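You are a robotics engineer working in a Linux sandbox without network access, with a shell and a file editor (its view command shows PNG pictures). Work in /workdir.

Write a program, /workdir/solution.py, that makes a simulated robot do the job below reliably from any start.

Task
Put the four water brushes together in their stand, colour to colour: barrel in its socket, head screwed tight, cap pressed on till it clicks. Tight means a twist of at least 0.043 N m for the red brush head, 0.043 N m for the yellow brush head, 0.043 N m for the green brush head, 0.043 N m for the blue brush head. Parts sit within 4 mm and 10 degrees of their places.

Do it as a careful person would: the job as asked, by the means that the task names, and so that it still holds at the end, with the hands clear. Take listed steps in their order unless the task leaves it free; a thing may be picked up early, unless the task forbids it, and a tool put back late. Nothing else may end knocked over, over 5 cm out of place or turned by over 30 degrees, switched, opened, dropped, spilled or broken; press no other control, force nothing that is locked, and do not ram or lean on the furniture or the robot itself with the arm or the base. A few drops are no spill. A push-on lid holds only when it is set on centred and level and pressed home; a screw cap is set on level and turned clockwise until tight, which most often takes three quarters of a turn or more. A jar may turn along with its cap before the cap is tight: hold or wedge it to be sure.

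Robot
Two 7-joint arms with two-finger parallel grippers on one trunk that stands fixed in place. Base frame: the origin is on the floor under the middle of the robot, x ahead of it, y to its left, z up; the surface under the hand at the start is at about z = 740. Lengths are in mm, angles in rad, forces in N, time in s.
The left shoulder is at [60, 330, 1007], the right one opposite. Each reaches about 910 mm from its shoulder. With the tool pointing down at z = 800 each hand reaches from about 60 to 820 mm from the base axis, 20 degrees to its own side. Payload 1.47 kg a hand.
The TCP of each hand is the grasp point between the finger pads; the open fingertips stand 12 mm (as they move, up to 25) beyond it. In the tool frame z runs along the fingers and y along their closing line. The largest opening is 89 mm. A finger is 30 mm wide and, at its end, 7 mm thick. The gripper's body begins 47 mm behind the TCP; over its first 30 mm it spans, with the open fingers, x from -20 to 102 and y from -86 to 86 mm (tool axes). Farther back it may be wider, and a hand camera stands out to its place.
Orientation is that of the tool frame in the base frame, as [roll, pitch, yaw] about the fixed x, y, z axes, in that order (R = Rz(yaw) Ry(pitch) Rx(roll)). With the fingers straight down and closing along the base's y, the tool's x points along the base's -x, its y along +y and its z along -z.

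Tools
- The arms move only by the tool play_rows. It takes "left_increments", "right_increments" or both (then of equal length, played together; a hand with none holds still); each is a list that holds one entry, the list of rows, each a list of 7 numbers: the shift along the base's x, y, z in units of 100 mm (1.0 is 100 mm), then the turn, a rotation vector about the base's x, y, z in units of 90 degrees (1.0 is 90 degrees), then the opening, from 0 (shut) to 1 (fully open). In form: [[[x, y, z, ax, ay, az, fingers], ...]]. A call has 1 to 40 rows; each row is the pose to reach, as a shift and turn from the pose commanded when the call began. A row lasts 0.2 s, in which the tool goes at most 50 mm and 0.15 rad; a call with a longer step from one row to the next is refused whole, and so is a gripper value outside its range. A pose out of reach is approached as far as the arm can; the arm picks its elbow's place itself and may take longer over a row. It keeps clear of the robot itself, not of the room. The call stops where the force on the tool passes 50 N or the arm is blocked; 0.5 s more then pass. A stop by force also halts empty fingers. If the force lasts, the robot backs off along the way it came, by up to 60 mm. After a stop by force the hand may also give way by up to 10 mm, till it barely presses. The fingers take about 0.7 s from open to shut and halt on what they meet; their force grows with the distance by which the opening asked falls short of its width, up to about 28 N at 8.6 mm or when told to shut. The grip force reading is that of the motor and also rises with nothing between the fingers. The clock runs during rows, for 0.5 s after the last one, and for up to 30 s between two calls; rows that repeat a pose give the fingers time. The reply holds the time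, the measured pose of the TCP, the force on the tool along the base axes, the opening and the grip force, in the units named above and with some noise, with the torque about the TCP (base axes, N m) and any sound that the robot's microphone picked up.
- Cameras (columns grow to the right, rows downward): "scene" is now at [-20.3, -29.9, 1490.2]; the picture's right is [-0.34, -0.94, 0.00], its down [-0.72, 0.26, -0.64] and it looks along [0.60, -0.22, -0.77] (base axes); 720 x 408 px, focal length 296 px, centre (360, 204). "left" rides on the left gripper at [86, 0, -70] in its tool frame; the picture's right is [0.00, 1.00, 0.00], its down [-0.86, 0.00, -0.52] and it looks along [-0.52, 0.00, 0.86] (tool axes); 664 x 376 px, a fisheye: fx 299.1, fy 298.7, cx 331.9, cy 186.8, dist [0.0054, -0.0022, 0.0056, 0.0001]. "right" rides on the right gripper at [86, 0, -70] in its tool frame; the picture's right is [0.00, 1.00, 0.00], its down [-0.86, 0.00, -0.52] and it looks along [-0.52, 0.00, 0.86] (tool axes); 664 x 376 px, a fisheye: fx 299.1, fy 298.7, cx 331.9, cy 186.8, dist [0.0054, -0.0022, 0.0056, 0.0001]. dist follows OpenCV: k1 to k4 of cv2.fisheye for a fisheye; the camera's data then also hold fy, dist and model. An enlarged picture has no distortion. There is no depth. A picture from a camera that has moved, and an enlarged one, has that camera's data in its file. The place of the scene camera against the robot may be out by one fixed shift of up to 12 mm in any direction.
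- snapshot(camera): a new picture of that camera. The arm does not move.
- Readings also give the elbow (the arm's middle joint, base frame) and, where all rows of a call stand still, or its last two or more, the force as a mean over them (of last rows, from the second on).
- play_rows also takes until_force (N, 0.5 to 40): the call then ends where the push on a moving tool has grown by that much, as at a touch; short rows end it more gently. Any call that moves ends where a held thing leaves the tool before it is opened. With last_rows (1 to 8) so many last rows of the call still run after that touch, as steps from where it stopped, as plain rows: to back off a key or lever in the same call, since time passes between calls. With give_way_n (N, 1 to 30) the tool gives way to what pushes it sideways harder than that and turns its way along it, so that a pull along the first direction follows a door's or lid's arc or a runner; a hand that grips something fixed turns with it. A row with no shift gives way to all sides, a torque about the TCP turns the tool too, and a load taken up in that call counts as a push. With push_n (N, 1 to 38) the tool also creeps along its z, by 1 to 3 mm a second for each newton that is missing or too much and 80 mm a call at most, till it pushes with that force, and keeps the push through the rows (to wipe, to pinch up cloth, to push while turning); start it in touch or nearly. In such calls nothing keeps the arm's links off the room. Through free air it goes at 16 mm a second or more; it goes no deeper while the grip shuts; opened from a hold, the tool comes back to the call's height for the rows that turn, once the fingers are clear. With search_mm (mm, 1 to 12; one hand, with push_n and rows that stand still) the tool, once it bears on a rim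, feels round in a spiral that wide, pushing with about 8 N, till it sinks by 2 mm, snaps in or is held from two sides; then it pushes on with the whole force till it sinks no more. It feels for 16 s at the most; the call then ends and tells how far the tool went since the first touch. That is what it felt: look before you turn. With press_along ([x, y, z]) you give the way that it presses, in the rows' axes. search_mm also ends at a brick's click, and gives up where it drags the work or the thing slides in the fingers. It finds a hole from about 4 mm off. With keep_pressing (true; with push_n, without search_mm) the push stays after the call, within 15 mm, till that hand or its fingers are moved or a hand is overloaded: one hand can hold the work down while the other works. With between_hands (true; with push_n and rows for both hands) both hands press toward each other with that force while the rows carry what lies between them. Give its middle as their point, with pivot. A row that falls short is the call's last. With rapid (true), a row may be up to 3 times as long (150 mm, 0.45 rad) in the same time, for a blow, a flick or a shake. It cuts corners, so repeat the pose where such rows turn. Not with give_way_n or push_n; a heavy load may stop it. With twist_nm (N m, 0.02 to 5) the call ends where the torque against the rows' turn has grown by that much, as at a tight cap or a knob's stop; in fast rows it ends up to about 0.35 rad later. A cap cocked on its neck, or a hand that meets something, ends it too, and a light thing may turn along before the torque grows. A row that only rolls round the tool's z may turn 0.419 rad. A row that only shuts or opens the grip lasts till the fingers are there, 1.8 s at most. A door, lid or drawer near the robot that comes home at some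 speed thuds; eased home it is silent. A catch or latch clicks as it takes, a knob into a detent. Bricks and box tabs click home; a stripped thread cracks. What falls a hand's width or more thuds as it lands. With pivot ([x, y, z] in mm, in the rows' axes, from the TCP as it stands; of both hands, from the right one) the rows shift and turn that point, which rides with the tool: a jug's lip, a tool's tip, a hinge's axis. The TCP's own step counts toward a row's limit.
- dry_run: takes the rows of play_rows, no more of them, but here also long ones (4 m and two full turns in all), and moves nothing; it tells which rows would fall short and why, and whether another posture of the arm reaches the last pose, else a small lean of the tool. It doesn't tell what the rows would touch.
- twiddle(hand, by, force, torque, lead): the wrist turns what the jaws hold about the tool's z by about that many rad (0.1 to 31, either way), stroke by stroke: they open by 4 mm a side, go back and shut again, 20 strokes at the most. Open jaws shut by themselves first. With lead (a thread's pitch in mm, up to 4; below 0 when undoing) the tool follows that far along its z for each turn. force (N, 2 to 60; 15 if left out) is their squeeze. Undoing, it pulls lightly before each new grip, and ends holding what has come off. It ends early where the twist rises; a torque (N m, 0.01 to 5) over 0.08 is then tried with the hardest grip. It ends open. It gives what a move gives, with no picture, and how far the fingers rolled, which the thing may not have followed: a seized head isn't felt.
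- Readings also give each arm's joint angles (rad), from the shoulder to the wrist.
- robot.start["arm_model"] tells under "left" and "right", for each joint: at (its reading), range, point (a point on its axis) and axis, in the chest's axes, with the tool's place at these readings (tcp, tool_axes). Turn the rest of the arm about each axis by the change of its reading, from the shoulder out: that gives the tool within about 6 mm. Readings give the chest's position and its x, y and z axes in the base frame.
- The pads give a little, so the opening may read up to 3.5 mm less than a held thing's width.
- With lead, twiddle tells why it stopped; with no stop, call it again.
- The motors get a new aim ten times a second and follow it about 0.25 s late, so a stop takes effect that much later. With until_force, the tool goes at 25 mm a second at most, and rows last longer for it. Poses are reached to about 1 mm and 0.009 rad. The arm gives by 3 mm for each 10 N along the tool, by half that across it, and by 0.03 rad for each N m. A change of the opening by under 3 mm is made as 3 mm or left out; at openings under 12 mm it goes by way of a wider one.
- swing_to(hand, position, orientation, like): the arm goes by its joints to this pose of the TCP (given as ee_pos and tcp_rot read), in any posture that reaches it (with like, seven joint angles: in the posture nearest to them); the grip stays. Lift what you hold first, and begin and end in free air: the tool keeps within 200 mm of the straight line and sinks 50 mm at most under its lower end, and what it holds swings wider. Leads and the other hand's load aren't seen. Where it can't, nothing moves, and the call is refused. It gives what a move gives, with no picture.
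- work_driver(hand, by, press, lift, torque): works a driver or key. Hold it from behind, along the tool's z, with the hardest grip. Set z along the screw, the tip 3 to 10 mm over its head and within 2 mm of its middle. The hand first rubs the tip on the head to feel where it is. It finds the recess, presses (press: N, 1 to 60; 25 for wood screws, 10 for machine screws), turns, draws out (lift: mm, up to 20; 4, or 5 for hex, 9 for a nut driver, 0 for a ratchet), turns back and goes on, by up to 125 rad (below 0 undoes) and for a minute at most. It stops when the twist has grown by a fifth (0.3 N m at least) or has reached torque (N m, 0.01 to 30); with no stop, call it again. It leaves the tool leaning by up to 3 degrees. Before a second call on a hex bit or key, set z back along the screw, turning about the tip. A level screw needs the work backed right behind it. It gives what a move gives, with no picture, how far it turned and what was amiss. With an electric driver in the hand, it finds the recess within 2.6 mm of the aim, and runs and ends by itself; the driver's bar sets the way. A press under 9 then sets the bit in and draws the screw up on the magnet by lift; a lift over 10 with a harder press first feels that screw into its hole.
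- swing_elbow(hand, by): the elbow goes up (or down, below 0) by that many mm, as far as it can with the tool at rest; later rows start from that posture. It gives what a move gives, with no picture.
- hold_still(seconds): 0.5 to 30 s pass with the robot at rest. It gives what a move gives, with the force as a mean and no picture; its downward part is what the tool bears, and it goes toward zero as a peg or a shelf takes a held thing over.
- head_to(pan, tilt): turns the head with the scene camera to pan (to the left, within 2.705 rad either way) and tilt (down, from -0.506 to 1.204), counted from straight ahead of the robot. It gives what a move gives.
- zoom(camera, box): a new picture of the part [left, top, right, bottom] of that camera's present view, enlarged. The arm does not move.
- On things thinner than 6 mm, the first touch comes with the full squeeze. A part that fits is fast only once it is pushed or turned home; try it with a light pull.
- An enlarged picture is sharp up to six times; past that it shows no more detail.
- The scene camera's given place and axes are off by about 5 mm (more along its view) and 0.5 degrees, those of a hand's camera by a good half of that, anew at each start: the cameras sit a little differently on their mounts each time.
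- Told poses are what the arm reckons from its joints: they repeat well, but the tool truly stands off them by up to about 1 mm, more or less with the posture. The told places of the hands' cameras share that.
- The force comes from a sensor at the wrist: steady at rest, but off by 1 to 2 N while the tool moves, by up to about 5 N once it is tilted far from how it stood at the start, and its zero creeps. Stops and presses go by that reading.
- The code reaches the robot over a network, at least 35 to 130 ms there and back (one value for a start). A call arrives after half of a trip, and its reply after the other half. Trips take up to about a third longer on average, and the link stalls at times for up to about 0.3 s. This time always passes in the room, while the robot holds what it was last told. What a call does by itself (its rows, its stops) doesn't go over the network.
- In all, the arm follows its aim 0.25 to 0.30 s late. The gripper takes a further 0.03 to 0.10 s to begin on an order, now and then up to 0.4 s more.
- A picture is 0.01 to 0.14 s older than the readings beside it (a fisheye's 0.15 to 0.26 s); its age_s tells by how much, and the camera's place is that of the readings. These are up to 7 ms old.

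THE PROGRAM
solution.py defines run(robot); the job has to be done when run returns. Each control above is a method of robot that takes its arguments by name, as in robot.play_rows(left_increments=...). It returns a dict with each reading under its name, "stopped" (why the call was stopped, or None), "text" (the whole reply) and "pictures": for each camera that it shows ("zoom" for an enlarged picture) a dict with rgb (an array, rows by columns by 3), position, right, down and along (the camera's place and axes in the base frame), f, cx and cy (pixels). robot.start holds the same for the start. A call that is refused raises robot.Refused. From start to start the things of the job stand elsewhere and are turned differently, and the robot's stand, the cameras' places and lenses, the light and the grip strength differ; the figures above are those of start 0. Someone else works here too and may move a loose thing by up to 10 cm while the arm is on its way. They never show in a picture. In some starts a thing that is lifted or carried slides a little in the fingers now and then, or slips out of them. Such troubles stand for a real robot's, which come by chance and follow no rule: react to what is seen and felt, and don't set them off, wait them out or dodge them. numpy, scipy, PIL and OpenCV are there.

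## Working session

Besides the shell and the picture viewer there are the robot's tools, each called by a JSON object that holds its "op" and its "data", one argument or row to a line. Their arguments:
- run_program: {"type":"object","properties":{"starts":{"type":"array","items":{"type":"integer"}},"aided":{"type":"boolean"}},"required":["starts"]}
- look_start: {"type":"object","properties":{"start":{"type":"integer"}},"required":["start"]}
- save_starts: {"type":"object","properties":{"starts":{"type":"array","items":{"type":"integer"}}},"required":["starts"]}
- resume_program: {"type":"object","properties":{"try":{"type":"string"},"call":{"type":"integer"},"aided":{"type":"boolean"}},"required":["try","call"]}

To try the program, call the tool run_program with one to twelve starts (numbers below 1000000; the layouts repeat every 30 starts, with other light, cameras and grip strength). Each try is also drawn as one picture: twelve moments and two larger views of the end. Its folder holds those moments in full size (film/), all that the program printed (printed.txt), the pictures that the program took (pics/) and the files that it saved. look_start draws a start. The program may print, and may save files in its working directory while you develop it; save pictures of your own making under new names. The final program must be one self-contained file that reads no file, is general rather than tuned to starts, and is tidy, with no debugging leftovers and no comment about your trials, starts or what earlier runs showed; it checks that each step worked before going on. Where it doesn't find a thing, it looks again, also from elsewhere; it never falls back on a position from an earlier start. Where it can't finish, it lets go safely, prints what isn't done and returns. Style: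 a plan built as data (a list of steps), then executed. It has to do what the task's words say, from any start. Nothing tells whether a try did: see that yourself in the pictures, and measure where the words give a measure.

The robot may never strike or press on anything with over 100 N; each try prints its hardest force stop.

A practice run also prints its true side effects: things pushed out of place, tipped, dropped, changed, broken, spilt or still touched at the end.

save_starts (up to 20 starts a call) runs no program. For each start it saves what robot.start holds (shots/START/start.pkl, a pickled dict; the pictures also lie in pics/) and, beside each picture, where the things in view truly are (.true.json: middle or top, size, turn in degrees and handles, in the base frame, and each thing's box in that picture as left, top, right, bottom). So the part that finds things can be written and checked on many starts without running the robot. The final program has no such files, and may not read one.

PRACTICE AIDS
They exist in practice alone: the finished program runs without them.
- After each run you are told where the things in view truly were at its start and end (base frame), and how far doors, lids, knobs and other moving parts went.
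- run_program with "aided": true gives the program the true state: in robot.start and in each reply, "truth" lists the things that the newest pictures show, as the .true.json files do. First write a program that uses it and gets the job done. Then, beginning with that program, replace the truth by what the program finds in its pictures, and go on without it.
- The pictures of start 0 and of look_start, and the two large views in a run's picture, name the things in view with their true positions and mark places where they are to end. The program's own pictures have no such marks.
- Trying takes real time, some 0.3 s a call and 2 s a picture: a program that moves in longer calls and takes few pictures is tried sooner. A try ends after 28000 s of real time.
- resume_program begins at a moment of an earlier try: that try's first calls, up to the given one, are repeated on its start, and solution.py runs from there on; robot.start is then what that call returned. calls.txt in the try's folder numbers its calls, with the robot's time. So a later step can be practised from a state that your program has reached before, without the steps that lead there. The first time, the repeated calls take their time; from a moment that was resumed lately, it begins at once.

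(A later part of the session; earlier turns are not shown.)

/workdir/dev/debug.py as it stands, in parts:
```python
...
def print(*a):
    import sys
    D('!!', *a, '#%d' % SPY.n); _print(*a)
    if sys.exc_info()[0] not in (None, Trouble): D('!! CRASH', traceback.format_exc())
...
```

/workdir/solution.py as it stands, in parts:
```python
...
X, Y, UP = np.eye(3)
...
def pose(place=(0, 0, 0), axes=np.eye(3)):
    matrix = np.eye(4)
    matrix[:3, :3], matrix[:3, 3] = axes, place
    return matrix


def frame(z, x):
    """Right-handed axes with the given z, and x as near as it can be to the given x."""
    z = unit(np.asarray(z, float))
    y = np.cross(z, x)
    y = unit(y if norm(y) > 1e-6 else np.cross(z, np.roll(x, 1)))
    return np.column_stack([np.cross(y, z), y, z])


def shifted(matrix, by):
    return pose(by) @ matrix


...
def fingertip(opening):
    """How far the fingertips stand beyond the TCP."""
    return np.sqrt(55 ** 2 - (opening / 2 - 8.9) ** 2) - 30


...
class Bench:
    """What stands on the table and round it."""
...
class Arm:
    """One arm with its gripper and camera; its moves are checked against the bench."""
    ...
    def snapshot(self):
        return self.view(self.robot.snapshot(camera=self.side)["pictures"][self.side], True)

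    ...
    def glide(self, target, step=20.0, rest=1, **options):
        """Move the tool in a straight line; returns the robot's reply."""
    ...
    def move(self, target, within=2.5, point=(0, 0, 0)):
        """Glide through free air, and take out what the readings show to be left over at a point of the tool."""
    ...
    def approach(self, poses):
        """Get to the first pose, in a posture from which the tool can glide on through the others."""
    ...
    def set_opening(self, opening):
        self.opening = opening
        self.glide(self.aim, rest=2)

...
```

{"op": "run_program", "data": {
  "starts": [202,203,204,205,206,207,208,209,210,211,212,213]
}}

```text
start 202: the program ran to its end; ended at 1489 s after 750 calls; force stops 0; side effects: none; picture: runs/060_start202/film.png
truly, at the start (base frame, mm): brush stand middle [484.0, -118.0, 760.0], turned 122.0 degrees; red brush barrel middle [530.0, -421.0, 764.0], turned -93.0 degrees; yellow brush barrel middle [535.0, -317.0, 764.0], turned -93.0 degrees; green brush barrel middle [527.0, -472.0, 764.0], turned -93.0 degrees; blue brush barrel middle [532.0, -369.0, 764.0], turned -93.0 degrees; red brush head middle [770.0, -166.0, 746.0], turned 11.0 degrees; red brush cap middle [655.0, -318.0, 756.0], turned 102.0 degrees; yellow brush head middle [736.0, -330.0, 746.0], turned -6.0 degrees; yellow brush cap middle [678.0, 46.0, 747.0], turned 158.0 degrees; green brush head middle [667.0, -263.0, 755.0], turned 161.0 degrees; green brush cap middle [678.0, -418.0, 748.0], turned 100.0 degrees; blue brush head middle [768.0, 43.0, 746.0], turned -1.0 degrees; blue brush cap middle [643.0, -496.0, 748.0], turned -74.0 degrees; barrel board middle [530.0, -395.0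, 748.0], turned -93.0 degrees
truly, at the end (base frame, mm): brush stand middle [484.0, -118.0, 760.0], turned 122.0 degrees; red brush barrel middle [524.0, -192.0, 799.0], turned -60.0 degrees; yellow brush barrel middle [494.0, -145.0, 799.0], turned -59.0 degrees; green brush barrel middle [464.0, -98.0, 799.0], turned 120.0 degrees; blue brush barrel middle [434.0, -50.0, 799.0], turned 120.0 degrees; red brush head middle [524.0, -192.0, 868.0], turned -65.0 degrees; red brush cap middle [524.0, -192.0, 881.0], turned -58.0 degrees; yellow brush head middle [494.0, -145.0, 868.0], turned 83.0 degrees; yellow brush cap middle [494.0, -145.0, 881.0], turned -88.0 degrees; green brush head middle [464.0, -98.0, 868.0], turned -3.0 degrees; green brush cap middle [464.0, -98.0, 881.0], turned -56.0 degrees; blue brush head middle [434.0, -50.0, 868.0], turned -33.0 degrees; blue brush cap middle [434.0, -50.0, 881.0], turned 148.0 degrees; barrel board middle [530.0, -395.0, 748.0], turned -93.0 degrees; red letter peg middle [507.0, 503.0, 762.0], turned -90.0 degrees; stamp frame middle [555.0, 223.0, 774.0], turned -90.0 degrees
All four brushes are assembled.

start 203: the program ran to its end; ended at 1504 s after 751 calls; force stops 0; side effects: none; picture: runs/060_start203/film.png
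truly, at the start (base frame, mm): brush stand middle [610.0, -140.0, 760.0], turned 92.0 degrees; red brush barrel middle [531.0, -493.0, 764.0], turned -73.0 degrees; yellow brush barrel middle [499.0, -393.0, 764.0], turned -73.0 degrees; green brush barrel middle [546.0, -542.0, 764.0], turned -73.0 degrees; blue brush barrel middle [515.0, -443.0, 764.0], turned -73.0 degrees; red brush head middle [697.0, -35.0, 748.0], turned -21.0 degrees; red brush cap middle [654.0, -458.0, 748.0], turned -121.0 degrees; yellow brush head middle [446.0, -191.0, 748.0], turned 17.0 degrees; yellow brush cap middle [782.0, -65.0, 748.0], turned 163.0 degrees; green brush head middle [456.0, -233.0, 748.0], turned -166.0 degrees; green brush cap middle [739.0, -566.0, 748.0], turned 122.0 degrees; blue brush head middle [515.0, -142.0, 748.0], turned 164.0 degrees; blue brush cap middle [796.0, -168.0, 748.0], turned -148.0 degrees; barrel board middle [521.0, -468.0, 748.0], turned -73.0 degrees; peg board middle [716.0, -356.0, 749.0], turned -91.0 degrees; stamp frame middle [605.0, 173.0, 774.0], turned -90.0 degrees
truly, at the end (base frame, mm): brush stand middle [610.0, -140.0, 760.0], turned 92.0 degrees; red brush barrel middle [607.0, -224.0, 799.0], turned -90.0 degrees; yellow brush barrel middle [605.0, -168.0, 799.0], turned -90.0 degrees; green brush barrel middle [603.0, -113.0, 799.0], turned -90.0 degrees; blue brush barrel middle [601.0, -57.0, 799.0], turned -90.0 degrees; red brush head middle [607.0, -224.0, 868.0], turned -84.0 degrees; red brush cap middle [607.0, -224.0, 881.0], turned -57.0 degrees; yellow brush head middle [605.0, -168.0, 868.0], turned 177.0 degrees; yellow brush cap middle [606.0, -169.0, 882.0], turned -175.0 degrees; green brush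 head middle [603.0, -113.0, 868.0], turned 62.0 degrees; green brush cap middle [603.0, -113.0, 881.0], turned -178.0 degrees; blue brush head middle [601.0, -57.0, 868.0], turned 121.0 degrees; blue brush cap middle [601.0, -57.0, 881.0], turned 51.0 degrees; red letter peg middle [557.0, 453.0, 762.0], turned -90.0 degrees; barrel board middle [521.0, -468.0, 748.0], turned -73.0 degrees
set on the red cap: the fingers missed the red cap
set on the blue cap: the fingers missed the blue cap
All four brushes are assembled.

start 204: the program ran to its end; ended at 1438 s after 706 calls; force stops 0; side effects: none; picture: runs/060_start204/film.png
truly, at the start (base frame, mm): brush stand middle [490.0, 10.0, 760.0], turned -81.0 degrees; red brush barrel middle [554.0, -392.0, 764.0], turned -79.0 degrees; yellow brush barrel middle [535.0, -289.0, 764.0], turned -79.0 degrees; green brush barrel middle [564.0, -443.0, 764.0], turned -79.0 degrees; blue brush barrel middle [545.0, -341.0, 764.0], turned -79.0 degrees; red brush head middle [587.0, -113.0, 748.0], turned -125.0 degrees; red brush cap middle [743.0, -106.0, 747.0], turned -11.0 degrees; yellow brush head middle [729.0, -171.0, 752.0], turned -3.0 degrees; yellow brush cap middle [724.0, 53.0, 747.0], turned -97.0 degrees; green brush head middle [606.0, 67.0, 748.0], turned 163.0 degrees; green brush cap middle [656.0, -46.0, 756.0], turned -22.0 degrees; blue brush head middle [664.0, -430.0, 746.0], turned -169.0 degrees; blue brush cap middle [743.0, -333.0, 747.0], turned -106.0 degrees; barrel board middle [548.0, -366.0, 748.0], turned -79.0 degrees; peg board middle [685.0, -197.0, 749.0], turned -90.0 degrees; stamp frame middle [555.0, 273.0, 774.0], turned -90.0 degrees
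truly, at the end (base frame, mm): brush stand middle [490.0, 10.0, 760.0], turned -81.0 degrees; red brush barrel middle [483.0, 94.0, 799.0], turned -82.0 degrees; yellow brush barrel middle [492.0, 39.0, 799.0], turned -84.0 degrees; green brush barrel middle [500.0, -17.0, 799.0], turned -84.0 degrees; blue brush barrel middle [508.0, -72.0, 799.0], turned -83.0 degrees; red brush head middle [483.0, 94.0, 868.0], turned -178.0 degrees; red brush cap middle [483.0, 94.0, 881.0], turned -153.0 degrees; yellow brush head middle [492.0, 39.0, 868.0], turned -154.0 degrees; yellow brush cap middle [492.0, 39.0, 881.0], turned -173.0 degrees; green brush head middle [500.0, -17.0, 868.0], turned -168.0 degrees; green brush cap middle [500.0, -17.0, 881.0], turned -137.0 degrees; blue brush head middle [508.0, -72.0, 868.0], turned -117.0 degrees; blue brush cap middle [508.0, -72.0, 881.0], turned -50.0 degrees; stamp frame middle [555.0, 273.0, 774.0], turned -90.0 degrees; barrel board middle [548.0, -366.0, 748.0], turned -79.0 degrees
All four brushes are assembled.

start 205: the program ran to its end; ended at 1412 s after 692 calls; force stops 0; side effects: none; picture: runs/060_start205/film.png
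truly, at the start (base frame, mm): brush stand middle [538.0, -16.0, 760.0], turned 60.0 degrees; red brush barrel middle [518.0, -322.0, 764.0], turned -77.0 degrees; yellow brush barrel middle [495.0, -221.0, 764.0], turned -77.0 degrees; green brush barrel middle [529.0, -373.0, 764.0], turned -77.0 degrees; blue brush barrel middle [506.0, -271.0, 764.0], turned -77.0 degrees; red brush head middle [784.0, 134.0, 748.0], turned -160.0 degrees; red brush cap middle [783.0, 97.0, 747.0], turned -162.0 degrees; yellow brush head middle [723.0, 82.0, 746.0], turned -83.0 degrees; yellow brush cap middle [668.0, -86.0, 753.0], turned -136.0 degrees; green brush head middle [768.0, -238.0, 751.0], turned -11.0 degrees; green brush cap middle [689.0, -141.0, 756.0], turned 73.0 degrees; blue brush head middle [687.0, -193.0, 755.0], turned -44.0 degrees; blue brush cap middle [706.0, -287.0, 756.0], turned -5.0 degrees; barrel board middle [511.0, -297.0, 748.0], turned -77.0 degrees; stamp frame middle [605.0, 323.0, 774.0], turned -90.0 degrees; peg board middle [716.0, -163.0, 749.0], turned -89.0 degrees
truly, at the end (base frame, mm): brush stand middle [538.0, -16.0, 760.0], turned 60.0 degrees; red brush barrel middle [490.0, -85.0, 799.0], turned -121.0 degrees; yellow brush barrel middle [518.0, -37.0, 799.0], turned -124.0 degrees; green brush barrel middle [547.0, 11.0, 799.0], turned -120.0 degrees; blue brush barrel middle [575.0, 60.0, 799.0], turned -123.0 degrees; red brush head middle [490.0, -85.0, 868.0], turned 168.0 degrees; red brush cap middle [490.0, -85.0, 881.0], turned 166.0 degrees; yellow brush head middle [518.0, -37.0, 868.0], turned 146.0 degrees; yellow brush cap middle [518.0, -37.0, 882.0], turned 150.0 degrees; green brush head middle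 [547.0, 11.0, 868.0], turned 127.0 degrees; green brush cap middle [547.0, 11.0, 881.0], turned 166.0 degrees; blue brush head middle [575.0, 60.0, 868.0], turned 149.0 degrees; blue brush cap middle [575.0, 60.0, 881.0], turned -180.0 degrees; barrel board middle [511.0, -297.0, 748.0], turned -77.0 degrees
All four brushes are assembled.

start 206: the program ran to its end; ended at 1435 s after 736 calls; force stops 0; side effects: none; picture: runs/060_start206/film.png
truly, at the start (base frame, mm): brush stand middle [450.0, -19.0, 760.0], turned 167.0 degrees; red brush barrel middle [419.0, -248.0, 764.0], turned -113.0 degrees; yellow brush barrel middle [460.0, -153.0, 764.0], turned -113.0 degrees; green brush barrel middle [398.0, -296.0, 764.0], turned -113.0 degrees; blue brush barrel middle [439.0, -201.0, 764.0], turned -113.0 degrees; red brush head middle [591.0, -109.0, 748.0], turned 74.0 degrees; red brush cap middle [758.0, -115.0, 748.0], turned -81.0 degrees; yellow brush head middle [666.0, -354.0, 755.0], turned -131.0 degrees; yellow brush cap middle [734.0, -342.0, 748.0], turned -169.0 degrees; green brush head middle [679.0, -285.0, 755.0], turned 122.0 degrees; green brush cap middle [632.0, -487.0, 748.0], turned -102.0 degrees; blue brush head middle [634.0, -22.0, 750.0], turned 168.0 degrees; blue brush cap middle [741.0, -274.0, 748.0], turned 8.0 degrees; barrel board middle [428.0, -224.0, 748.0], turned -113.0 degrees; stamp frame middle [555.0, 273.0, 774.0], turned -90.0 degrees; thumb nut middle [680.0, 252.0, 756.0], turned 90.0 degrees
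truly, at the end (base frame, mm): brush stand middle [450.0, -19.0, 760.0], turned 167.0 degrees; red brush barrel middle [531.0, -43.0, 799.0], turned -14.0 degrees; yellow brush barrel middle [476.0, -31.0, 799.0], turned -13.0 degrees; green brush barrel middle [421.0, -19.0, 799.0], turned -14.0 degrees; blue brush barrel middle [367.0, -6.0, 799.0], turned -15.0 degrees; red brush head middle [531.0, -43.0, 868.0], turned -68.0 degrees; red brush cap middle [531.0, -43.0, 881.0], turned -54.0 degrees; yellow brush head middle [476.0, -31.0, 868.0], turned 98.0 degrees; yellow brush cap middle [476.0, -31.0, 881.0], turned -63.0 degrees; green brush head middle [421.0, -19.0, 868.0], turned -80.0 degrees; green brush cap middle [421.0, -19.0, 881.0], turned -73.0 degrees; blue brush head middle [367.0, -6.0, 868.0], turned 73.0 degrees; blue brush cap middle [367.0, -6.0, 881.0], turned 172.0 degrees; barrel board middle [428.0, -224.0, 748.0], turned -113.0 degrees; stamp frame middle [555.0, 273.0, 774.0], turned -90.0 degrees
All four brushes are assembled.

start 207: the program ran to its end; ended at 1613 s after 802 calls; force stops 0; side effects: none; picture: runs/060_start207/film.png
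truly, at the start (base frame, mm): brush stand middle [553.0, 11.0, 760.0], turned 178.0 degrees; red brush barrel middle [647.0, -363.0, 764.0], turned -90.0 degrees; yellow brush barrel middle [647.0, -259.0, 764.0], turned -90.0 degrees; green brush barrel middle [647.0, -415.0, 764.0], turned -90.0 degrees; blue brush barrel middle [647.0, -311.0, 764.0], turned -90.0 degrees; red brush head middle [740.0, 71.0, 748.0], turned -142.0 degrees; red brush cap middle [739.0, -214.0, 753.0], turned -168.0 degrees; yellow brush head middle [503.0, -274.0, 748.0], turned -73.0 degrees; yellow brush cap middle [845.0, -310.0, 748.0], turned -52.0 degrees; green brush head middle [536.0, -136.0, 748.0], turned 0.0 degrees; green brush cap middle [748.0, -416.0, 748.0], turned 134.0 degrees; blue brush head middle [843.0, -163.0, 746.0], turned -57.0 degrees; blue brush cap middle [726.0, -61.0, 747.0], turned -61.0 degrees; barrel board middle [645.0, -337.0, 748.0], turned -90.0 degrees; peg board middle [785.0, -198.0, 749.0], turned -90.0 degrees
truly, at the end (base frame, mm): brush stand middle [553.0, 11.0, 760.0], turned 178.0 degrees; red brush barrel middle [636.0, 2.0, 799.0], turned -3.0 degrees; yellow brush barrel middle [580.0, 4.0, 799.0], turned -4.0 degrees; green brush barrel middle [524.0, 6.0, 799.0], turned -5.0 degrees; blue brush barrel middle [469.0, 7.0, 799.0], turned 176.0 degrees; red brush head middle [636.0, 2.0, 868.0], turned 102.0 degrees; red brush cap middle [636.0, 2.0, 881.0], turned -88.0 degrees; yellow brush head middle [580.0, 4.0, 868.0], turned -80.0 degrees; yellow brush cap middle [580.0, 4.0, 881.0], turned -77.0 degrees; green brush head middle [524.0, 6.0, 868.0], turned 60.0 degrees; green brush cap middle [524.0, 6.0, 881.0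], turned 100.0 degrees; blue brush head middle [469.0, 7.0, 868.0], turned -145.0 degrees; blue brush cap middle [469.0, 7.0, 881.0], turned 134.0 degrees
stand the yellow barrel: the fingers missed the yellow barrel
set on the blue head: the blue head is not where it was
All four brushes are assembled.

start 208: the program ran to its end; ended at 1430 s after 718 calls; force stops 0; side effects: none; picture: runs/060_start208/film.png
truly, at the start (base frame, mm): brush stand middle [539.0, -38.0, 760.0], turned -86.0 degrees; red brush barrel middle [548.0, -379.0, 764.0], turned -90.0 degrees; yellow brush barrel middle [547.0, -275.0, 764.0], turned -90.0 degrees; green brush barrel middle [549.0, -431.0, 764.0], turned -90.0 degrees; blue brush barrel middle [548.0, -327.0, 764.0], turned -90.0 degrees; red brush head middle [629.0, -111.0, 748.0], turned -34.0 degrees; red brush cap middle [737.0, -393.0, 756.0], turned -16.0 degrees; yellow brush head middle [322.0, -206.0, 746.0], turned -38.0 degrees; yellow brush cap middle [710.0, -114.0, 756.0], turned -139.0 degrees; green brush head middle [431.0, -27.0, 748.0], turned -109.0 degrees; green brush cap middle [617.0, -200.0, 747.0], turned 129.0 degrees; blue brush head middle [687.0, 34.0, 746.0], turned -84.0 degrees; blue brush cap middle [741.0, -221.0, 756.0], turned -179.0 degrees; barrel board middle [547.0, -353.0, 748.0], turned -90.0 degrees; peg board middle [709.0, -200.0, 749.0], turned -85.0 degrees; water brush leaflet middle [873.0, -210.0, 873.0], turned -90.0 degrees
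truly, at the end (base frame, mm): brush stand middle [539.0, -38.0, 760.0], turned -86.0 degrees; red brush barrel middle [539.0, 46.0, 799.0], turned -87.0 degrees; yellow brush barrel middle [543.0, -10.0, 799.0], turned -88.0 degrees; green brush barrel middle [547.0, -66.0, 799.0], turned -88.0 degrees; blue brush barrel middle [551.0, -121.0, 799.0], turned -88.0 degrees; red brush head middle [539.0, 46.0, 868.0], turned -173.0 degrees; red brush cap middle [539.0, 46.0, 881.0], turned -175.0 degrees; yellow brush head middle [543.0, -10.0, 868.0], turned 175.0 degrees; yellow brush cap middle [543.0, -10.0, 881.0], turned -146.0 degrees; green brush head middle [547.0, -66.0, 868.0], turned -178.0 degrees; green brush cap middle [547.0, -66.0, 881.0], turned 170.0 degrees; blue brush head middle [551.0, -121.0, 868.0], turned 67.0 degrees; blue brush cap middle [551.0, -121.0, 881.0], turned -175.0 degrees; stamp frame middle [555.0, 273.0, 774.0], turned -90.0 degrees; barrel board middle [547.0, -353.0, 748.0], turned -90.0 degrees
All four brushes are assembled.

start 209: the program ran to its end; ended at 1778 s after 870 calls; force stops 0; side effects: none; picture: runs/060_start209/film.png
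truly, at the start (base frame, mm): brush stand middle [598.0, -10.0, 760.0], turned 98.0 degrees; red brush barrel middle [481.0, -305.0, 764.0], turned -68.0 degrees; yellow brush barrel middle [442.0, -209.0, 764.0], turned -68.0 degrees; green brush barrel middle [500.0, -354.0, 764.0], turned -68.0 degrees; blue brush barrel middle [461.0, -257.0, 764.0], turned -68.0 degrees; red brush head middle [790.0, 83.0, 748.0], turned 177.0 degrees; red brush cap middle [768.0, -234.0, 747.0], turned -178.0 degrees; yellow brush head middle [717.0, -28.0, 755.0], turned 105.0 degrees; yellow brush cap middle [568.0, -445.0, 747.0], turned -50.0 degrees; green brush head middle [714.0, 65.0, 748.0], turned 11.0 degrees; green brush cap middle [634.0, -316.0, 748.0], turned -5.0 degrees; blue brush head middle [757.0, -261.0, 746.0], turned 13.0 degrees; blue brush cap middle [715.0, -348.0, 756.0], turned -74.0 degrees; barrel board middle [470.0, -282.0, 748.0], turned -68.0 degrees; stamp frame middle [605.0, 323.0, 774.0], turned -90.0 degrees; peg board middle [710.0, -169.0, 749.0], turned -93.0 degrees
truly, at the end (base frame, mm): brush stand middle [598.0, -10.0, 760.0], turned 98.0 degrees; red brush barrel middle [603.0, -94.0, 799.0], turned -85.0 degrees; yellow brush barrel middle [595.0, -39.0, 799.0], turned -84.0 degrees; green brush barrel middle [588.0, 17.0, 799.0], turned -84.0 degrees; blue brush barrel middle [580.0, 72.0, 799.0], turned -85.0 degrees; red brush head middle [603.0, -94.0, 868.0], turned 176.0 degrees; red brush cap middle [603.0, -94.0, 881.0], turned 9.0 degrees; yellow brush head middle [595.0, -39.0, 868.0], turned -178.0 degrees; yellow brush cap middle [595.0, -39.0, 881.0], turned -169.0 degrees; green brush head middle [588.0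, 17.0, 868.0], turned -164.0 degrees; green brush cap middle [588.0, 17.0, 881.0], turned 98.0 degrees; blue brush head middle [580.0, 72.0, 868.0], turned 166.0 degrees; blue brush cap middle [580.0, 72.0, 881.0], turned 114.0 degrees; barrel board middle [470.0, -282.0, 748.0], turned -68.0 degrees
stand the red barrel: the fingers missed the red barrel
set on the red cap: the red cap slipped out of the fingers
set on the yellow cap: the yellow cap slipped out of the fingers
All four brushes are assembled.

start 210: the program ran to its end; ended at 1541 s after 806 calls; force stops 0; side effects: none; picture: runs/060_start210/film.png
truly, at the start (base frame, mm): brush stand middle [492.0, -121.0, 760.0], turned -99.0 degrees; red brush barrel middle [547.0, -413.0, 764.0], turned -90.0 degrees; yellow brush barrel middle [547.0, -310.0, 764.0], turned -90.0 degrees; green brush barrel middle [547.0, -465.0, 764.0], turned -90.0 degrees; blue brush barrel middle [547.0, -361.0, 764.0], turned -90.0 degrees; red brush head middle [625.0, -221.0, 748.0], turned -123.0 degrees; red brush cap middle [746.0, -410.0, 747.0], turned -62.0 degrees; yellow brush head middle [600.0, -109.0, 746.0], turned 69.0 degrees; yellow brush cap middle [635.0, -485.0, 748.0], turned -19.0 degrees; green brush head middle [719.0, -94.0, 754.0], turned 15.0 degrees; green brush cap middle [705.0, -178.0, 756.0], turned 131.0 degrees; blue brush head middle [417.0, -426.0, 748.0], turned 97.0 degrees; blue brush cap middle [750.0, -255.0, 748.0], turned -14.0 degrees; barrel board middle [545.0, -387.0, 748.0], turned -90.0 degrees; stamp frame middle [555.0, 223.0, 774.0], turned -90.0 degrees
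truly, at the end (base frame, mm): brush stand middle [492.0, -121.0, 760.0], turned -99.0 degrees; red brush barrel middle [511.0, -39.0, 799.0], turned -101.0 degrees; yellow brush barrel middle [503.0, -95.0, 799.0], turned -102.0 degrees; green brush barrel middle [494.0, -150.0, 799.0], turned -101.0 degrees; blue brush barrel middle [485.0, -205.0, 799.0], turned 80.0 degrees; red brush head middle [511.0, -39.0, 868.0], turned 135.0 degrees; red brush cap middle [511.0, -39.0, 881.0], turned 150.0 degrees; yellow brush head middle [503.0, -95.0, 868.0], turned 177.0 degrees; yellow brush cap middle [503.0, -95.0, 881.0], turned 141.0 degrees; green brush head middle [494.0, -150.0, 868.0], turned 21.0 degrees; green brush cap middle [494.0, -150.0, 881.0], turned 167.0 degrees; blue brush head middle [485.0, -205.0, 868.0], turned -69.0 degrees; blue brush cap middle [485.0, -205.0, 881.0], turned -86.0 degrees; red letter peg middle [507.0, 503.0, 762.0], turned -90.0 degrees; barrel board middle [545.0, -388.0, 748.0], turned -90.0 degrees; stamp frame middle [555.0, 223.0, 774.0], turned -90.0 degrees
set on the green head: the green head is not to be seen in its place
All four brushes are assembled.

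start 211: the program ran to its end; ended at 1184 s after 591 calls; force stops 0; side effects: none; picture: runs/060_start211/film.png
truly, at the start (base frame, mm): brush stand middle [477.0, -133.0, 760.0], turned -1.0 degrees; red brush barrel middle [547.0, -413.0, 764.0], turned -90.0 degrees; yellow brush barrel middle [547.0, -309.0, 764.0], turned -90.0 degrees; green brush barrel middle [547.0, -465.0, 764.0], turned -90.0 degrees; blue brush barrel middle [547.0, -361.0, 764.0], turned -90.0 degrees; red brush head middle [555.0, -237.0, 748.0], turned -116.0 degrees; red brush cap middle [562.0, -521.0, 748.0], turned -173.0 degrees; yellow brush head middle [720.0, -349.0, 755.0], turned -3.0 degrees; yellow brush cap middle [678.0, -202.0, 756.0], turned -55.0 degrees; green brush head middle [678.0, 22.0, 748.0], turned -41.0 degrees; green brush cap middle [624.0, -213.0, 752.0], turned -173.0 degrees; blue brush head middle [424.0, -244.0, 748.0], turned 92.0 degrees; blue brush cap middle [441.0, -372.0, 748.0], turned -162.0 degrees; stamp frame middle [555.0, 223.0, 774.0], turned -90.0 degrees; barrel board middle [545.0, -387.0, 748.0], turned -90.0 degrees; thumb nut middle [680.0, 203.0, 756.0], turned 90.0 degrees
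truly, at the end (base frame, mm): brush stand middle [477.0, -133.0, 760.0], turned -1.0 degrees; red brush barrel middle [393.0, -126.0, 799.0], turned -1.0 degrees; yellow brush barrel middle [449.0, -127.0, 799.0], turned -1.0 degrees; green brush barrel middle [505.0, -128.0, 799.0], turned -1.0 degrees; blue brush barrel middle [561.0, -129.0, 799.0], turned -3.0 degrees; red brush head middle [393.0, -126.0, 868.0], turned 122.0 degrees; red brush cap middle [393.0, -126.0, 881.0], turned 58.0 degrees; yellow brush head middle [449.0, -127.0, 868.0], turned 75.0 degrees; yellow brush cap middle [449.0, -127.0, 881.0], turned 87.0 degrees; green brush head middle [505.0, -128.0, 868.0], turned 94.0 degrees; green brush cap middle [505.0, -128.0, 881.0], turned -69.0 degrees; blue brush head middle [561.0, -129.0, 868.0], turned 93.0 degrees; blue brush cap middle [561.0, -129.0, 881.0], turned -18.0 degrees; red letter peg middle [507.0, 503.0, 762.0], turned -90.0 degrees; barrel board middle [545.0, -387.0, 748.0], turned -90.0 degrees; stamp frame middle [555.0, 223.0, 774.0], turned -90.0 degrees
All four brushes are assembled.

start 212: the program ran to its end; ended at 1396 s after 710 calls; force stops 0; side effects: none; picture: runs/060_start212/film.png
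truly, at the start (base frame, mm): brush stand middle [441.0, -99.0, 760.0], turned -24.0 degrees; red brush barrel middle [477.0, -350.0, 764.0], turned -101.0 degrees; yellow brush barrel middle [496.0, -247.0, 764.0], turned -101.0 degrees; green brush barrel middle [467.0, -401.0, 764.0], turned -101.0 degrees; blue brush barrel middle [487.0, -298.0, 764.0], turned -101.0 degrees; red brush head middle [686.0, -62.0, 746.0], turned -63.0 degrees; red brush cap middle [680.0, -158.0, 756.0], turned -50.0 degrees; yellow brush head middle [632.0, -261.0, 746.0], turned -118.0 degrees; yellow brush cap middle [496.0, -547.0, 748.0], turned -104.0 degrees; green brush head middle [613.0, -149.0, 748.0], turned -108.0 degrees; green brush cap middle [757.0, -468.0, 752.0], turned 47.0 degrees; blue brush head middle [633.0, 52.0, 748.0], turned 34.0 degrees; blue brush cap middle [765.0, -398.0, 747.0], turned -180.0 degrees; barrel board middle [480.0, -324.0, 748.0], turned -101.0 degrees; stamp frame middle [555.0, 223.0, 774.0], turned -90.0 degrees; thumb nut middle [680.0, 202.0, 756.0], turned 90.0 degrees
truly, at the end (base frame, mm): brush stand middle [441.0, -99.0, 760.0], turned -24.0 degrees; red brush barrel middle [368.0, -60.0, 799.0], turned 154.0 degrees; yellow brush barrel middle [418.0, -82.0, 799.0], turned 153.0 degrees; green brush barrel middle [469.0, -105.0, 799.0], turned -25.0 degrees; blue brush barrel middle [520.0, -129.0, 799.0], turned -28.0 degrees; red brush head middle [368.0, -60.0, 868.0], turned -82.0 degrees; red brush cap middle [368.0, -60.0, 881.0], turned 116.0 degrees; yellow brush head middle [418.0, -82.0, 868.0], turned 180.0 degrees; yellow brush cap middle [418.0, -82.0, 881.0], turned -162.0 degrees; green brush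 head middle [469.0, -105.0, 868.0], turned -71.0 degrees; green brush cap middle [469.0, -105.0, 881.0], turned -143.0 degrees; blue brush head middle [520.0, -129.0, 868.0], turned -99.0 degrees; blue brush cap middle [520.0, -129.0, 881.0], turned -100.0 degrees; barrel board middle [480.0, -324.0, 748.0], turned -101.0 degrees; red letter peg middle [507.0, 503.0, 762.0], turned -90.0 degrees; stamp frame middle [555.0, 223.0, 774.0], turned -90.0 degrees
set on the yellow cap: the yellow cap slipped out of the fingers
All four brushes are assembled.

start 213: the program ran to its end; ended at 1474 s after 760 calls; force stops 0; side effects: none; picture: runs/060_start213/film.png
truly, at the start (base frame, mm): brush stand middle [544.0, -25.0, 760.0], turned 10.0 degrees; red brush barrel middle [597.0, -413.0, 764.0], turned -90.0 degrees; yellow brush barrel middle [597.0, -309.0, 764.0], turned -90.0 degrees; green brush barrel middle [597.0, -465.0, 764.0], turned -90.0 degrees; blue brush barrel middle [597.0, -361.0, 764.0], turned -90.0 degrees; red brush head middle [475.0, -128.0, 748.0], turned 124.0 degrees; red brush cap middle [561.0, -547.0, 748.0], turned 31.0 degrees; yellow brush head middle [540.0, -191.0, 746.0], turned -153.0 degrees; yellow brush cap middle [657.0, -208.0, 747.0], turned -88.0 degrees; green brush head middle [736.0, 24.0, 748.0], turned -63.0 degrees; green brush cap middle [798.0, -289.0, 748.0], turned 155.0 degrees; blue brush head middle [719.0, -507.0, 748.0], turned -124.0 degrees; blue brush cap middle [683.0, -273.0, 747.0], turned 162.0 degrees; stamp frame middle [605.0, 223.0, 774.0], turned -90.0 degrees; barrel board middle [595.0, -387.0, 748.0], turned -90.0 degrees
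truly, at the end (base frame, mm): brush stand middle [544.0, -25.0, 760.0], turned 10.0 degrees; red brush barrel middle [460.0, -34.0, 799.0], turned 7.0 degrees; yellow brush barrel middle [515.0, -24.0, 799.0], turned 7.0 degrees; green brush barrel middle [570.0, -14.0, 799.0], turned 8.0 degrees; blue brush barrel middle [625.0, -4.0, 799.0], turned 9.0 degrees; red brush head middle [460.0, -34.0, 868.0], turned 57.0 degrees; red brush cap middle [460.0, -34.0, 881.0], turned 130.0 degrees; yellow brush head middle [515.0, -24.0, 868.0], turned -44.0 degrees; yellow brush cap middle [515.0, -24.0, 881.0], turned -80.0 degrees; green brush head middle [570.0, -14.0, 868.0], turned 71.0 degrees; green brush cap middle [570.0, -14.0, 881.0], turned 162.0 degrees; blue brush head middle [625.0, -4.0, 868.0], turned 57.0 degrees; blue brush cap middle [625.0, -4.0, 881.0], turned -94.0 degrees
All four brushes are assembled.
```

```bash
cd /workdir && grep -A14 "set on the green cap" runs/059_start145/debug.txt | grep -v "stand ag\|grip ag" | cut -c1-150; grep -A6 "press the green cap" runs/059_start145/debug.txt | cut -c1-150; tail -3 runs/060_start203/calls.txt; grep -c snap runs/059_start*/debug.txt | tr '\n' ' '
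```

```text
set on the green cap #555 t 1163.60
  pick green cap right (25, 1, 0, 0, 0) m4.5 cost 0.4  cpu 0.53
  loose green cap ag 0.98 rev 0.88 white 0.00 0.00 moved [1.  0.4 1.1] err [ 0.1 -0.3  0.8] tilt 90/90
  pick green cap right (35, 0, 0, 0, 0) m4.5 cost 1.0 M cpu 0.55
  took True w 14.30 F [-0.1 -0.5  0.6] off [-0.4 -0.2  0.3]
  mounted green head ag 0.86 seen 0.62 moved [ 1.5  0.4 -2.9] z 841.10 err [-2.3  0.5 -2.4] tilt 0/0 
  mounted green head ag 0.79 seen 0.58 moved [ 0.3 -0.1 -0.3] z 840.83 err [-2.   0.5 -2.7] tilt 0/0 
  insert right angle 180 cost 0.00 back/side/up [-0.2 -0.9  1.1] F [-0.5 -0.7  1.4] w 14.30
   #584 play_rows None snap 
  mounted green cap ag 0.99 seen 0.87 moved [-0.2  0.5  0.9] z 858.19 err [-2.1  1.  -1.8] tilt 0/0 
press the green cap home #587 t 1209.00
press the green cap home #587 t 1209.00
  stand ag 0.70 seen 0.67 moved [ 1.1 -0.3 -0.7] err [-2.5 -0.4]
  mounted green cap ag 0.73 seen 0.72 moved [1.8 0.3 0. ] z 858.22 err [-0.8  0.2 -1.8] tilt 0/0 
set on the blue cap #596 t 1222.10
  pick blue cap right (0, 0, 0, 0, 0) m2 cost 2.9  cpu 0.55
  loose blue cap ag 0.94 rev 0.85 white 0.00 0.00 moved [-0.8 -0.5 -0.4] err [-1.4 -1.7 -1. ] tilt 90/90
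  pick blue cap right (25, 0, 0, -25, 0) m4.5 cost 5.2  cpu 0.99
749 1500.3 s play_rows
750 1502.6 s swing_to
751 1504.0 s swing_to
runs/059_start109/debug.txt:4 runs/059_start129/debug.txt:4 runs/059_start131/debug.txt:4 runs/059_start139/debug.txt:4 runs/059_start141/debug.txt:4 runs/059_start145/debug.txt:4 runs/059_start149/debug.txt:4 runs/059_start159/debug.txt:4 runs/059_start161/debug.txt:4 runs/059_start179/debug.txt:4 
```

View /workdir/runs/060_start203/film.png

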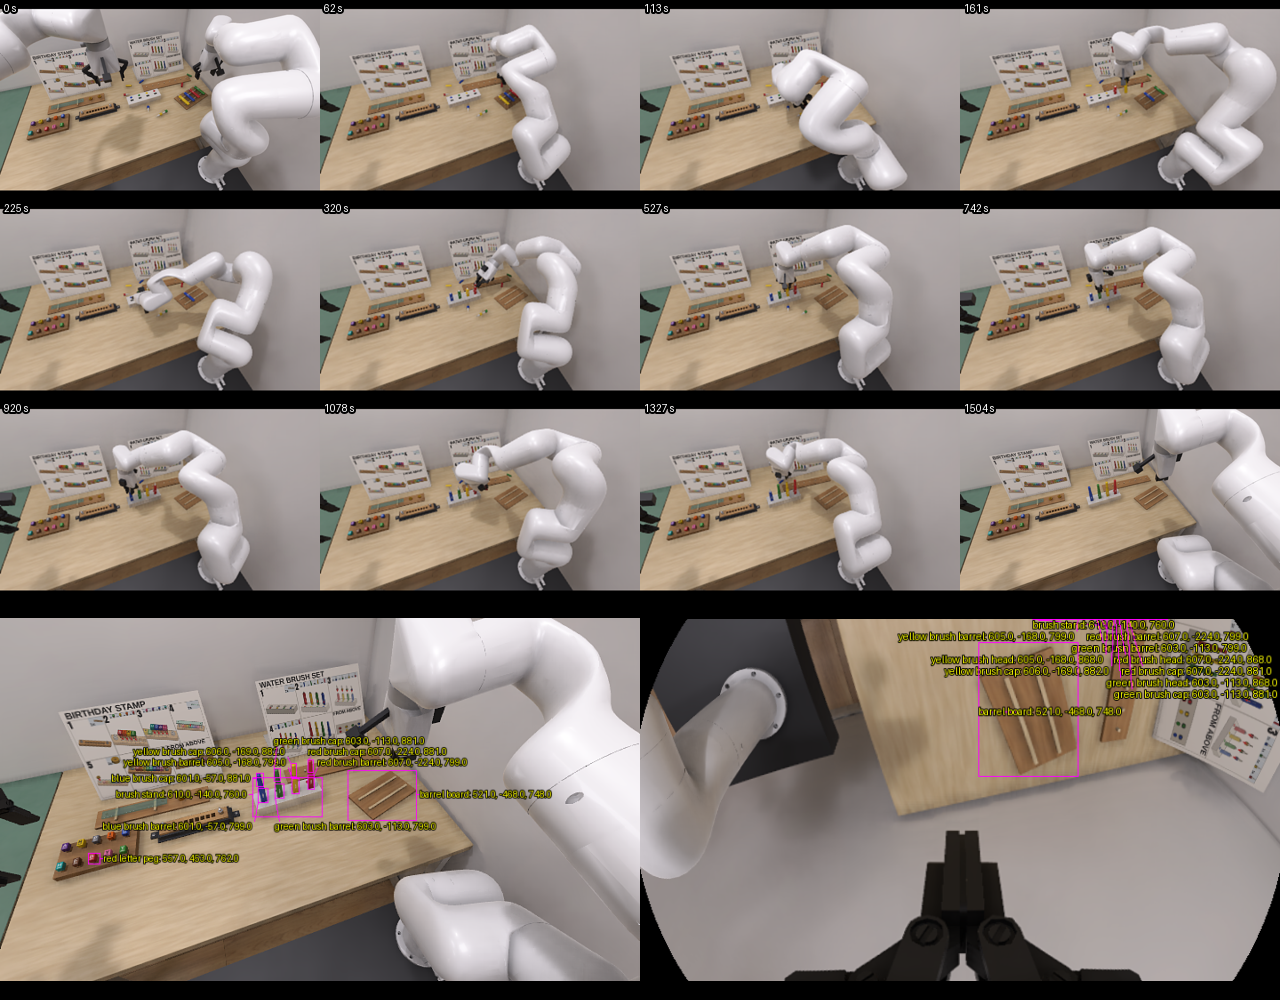

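```bash
cd /workdir && cat src/*.py > solution.py && cat >> solution.py <<'E'

def run(robot):
    np.set_printoptions(precision=2, suppress=True)
    b = Bench(-630)
    arm, left = Arm(robot, "right", b, 1), Arm(robot, "left", b, 1); arm.other, left.other = left, arm
    arm.set_opening(0)
    def show(tag):
        r = robot.snapshot(camera="right")
        print(tag, [(t["name"], t["centre"], t["tilt"]) for t in r.get("truth", []) if "cap" in t["name"]])
    for x, y in (605.5, -168.5), (603, -113):
        low = pose([x, y, 740 + 119 + 44 + fingertip(0)], frame(-UP, X))
        arm.approach([shifted(low, 70 * UP)]); arm.move(shifted(low, 14 * UP), 0.6); show("before")
        r = arm.glide(shifted(low, -25 * UP), 1.5, until_force=28)
        print("pressed", r["right_contact_force"], r["right_ee_pos"], r.get("heard"), "clicks", arm.clicks)
        arm.move(shifted(low, 14 * UP)); show("after"); arm.move(shifted(low, 70 * UP))
E
```

```text
(no output)
```

{"op": "resume_program", "data": {
  "try": "060_start203",
  "call": 751,
  "aided": true
}}

```text
start 203: the program ran to its end; ended at 1532 s after 18 calls; force stops 0; side effects: none; picture: runs/061_start203/film.png
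truly, at the start (base frame, mm): brush stand middle [610.0, -140.0, 760.0], turned 92.0 degrees; red brush barrel middle [531.0, -493.0, 764.0], turned -73.0 degrees; yellow brush barrel middle [499.0, -393.0, 764.0], turned -73.0 degrees; green brush barrel middle [546.0, -542.0, 764.0], turned -73.0 degrees; blue brush barrel middle [515.0, -443.0, 764.0], turned -73.0 degrees; red brush head middle [697.0, -35.0, 748.0], turned -21.0 degrees; red brush cap middle [654.0, -458.0, 748.0], turned -121.0 degrees; yellow brush head middle [446.0, -191.0, 748.0], turned 17.0 degrees; yellow brush cap middle [782.0, -65.0, 748.0], turned 163.0 degrees; green brush head middle [456.0, -233.0, 748.0], turned -166.0 degrees; green brush cap middle [739.0, -566.0, 748.0], turned 122.0 degrees; blue brush head middle [515.0, -142.0, 748.0], turned 164.0 degrees; blue brush cap middle [796.0, -168.0, 748.0], turned -148.0 degrees; barrel board middle [521.0, -468.0, 748.0], turned -73.0 degrees; peg board middle [716.0, -356.0, 749.0], turned -91.0 degrees; stamp frame middle [605.0, 173.0, 774.0], turned -90.0 degrees
truly, at the end (base frame, mm): brush stand middle [610.0, -140.0, 760.0], turned 92.0 degrees; red brush barrel middle [607.0, -224.0, 799.0], turned -90.0 degrees; yellow brush barrel middle [605.0, -169.0, 799.0], turned -88.0 degrees; green brush barrel middle [603.0, -113.0, 799.0], turned -88.0 degrees; blue brush barrel middle [601.0, -57.0, 799.0], turned -90.0 degrees; red brush head middle [607.0, -224.0, 868.0], turned -84.0 degrees; red brush cap middle [607.0, -224.0, 881.0], turned -57.0 degrees; yellow brush head middle [605.0, -169.0, 868.0], turned 179.0 degrees; yellow brush cap middle [605.0, -169.0, 882.0], turned -174.0 degrees; green brush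 head middle [603.0, -113.0, 868.0], turned 64.0 degrees; green brush cap middle [603.0, -113.0, 881.0], turned -176.0 degrees; blue brush head middle [601.0, -57.0, 868.0], turned 121.0 degrees; blue brush cap middle [601.0, -57.0, 881.0], turned 51.0 degrees; peg board middle [716.0, -356.0, 749.0], turned -91.0 degrees; stamp frame middle [605.0, 173.0, 774.0], turned -90.0 degrees; thumb nut middle [730.0, 153.0, 756.0], turned 90.0 degrees
before [('red brush cap', [607.0, -224.0, 881.0], 0), ('yellow brush cap', [606.0, -169.0, 882.0], 0), ('green brush cap', [603.0, -113.0, 881.0], 0), ('blue brush cap', [601.0, -57.0, 881.0], 0)]
pressed [-1.4, -0.7, 2.1] [611.4, -166.1, 928.4] None clicks 0
after [('red brush cap', [607.0, -224.0, 881.0], 0), ('yellow brush cap', [605.0, -169.0, 882.0], 0), ('green brush cap', [603.0, -113.0, 881.0], 0), ('blue brush cap', [601.0, -57.0, 881.0], 0)]
before [('red brush cap', [607.0, -224.0, 881.0], 0), ('yellow brush cap', [605.0, -169.0, 882.0], 0), ('green brush cap', [603.0, -113.0, 881.0], 0), ('blue brush cap', [601.0, -57.0, 881.0], 0)]
pressed [-1.0, -0.4, 1.7] [608.1, -110.2, 927.3] None clicks 0
after [('red brush cap', [607.0, -224.0, 881.0], 0), ('yellow brush cap', [605.0, -169.0, 882.0], 0), ('green brush cap', [603.0, -113.0, 881.0], 0), ('blue brush cap', [601.0, -57.0, 881.0], 0)]
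```

```bash
cd /workdir && cp final_v2.py solution.py && md5sum solution.py
```

```text
19be02db194777073b2ff5a3cc6e0b18  solution.py
```

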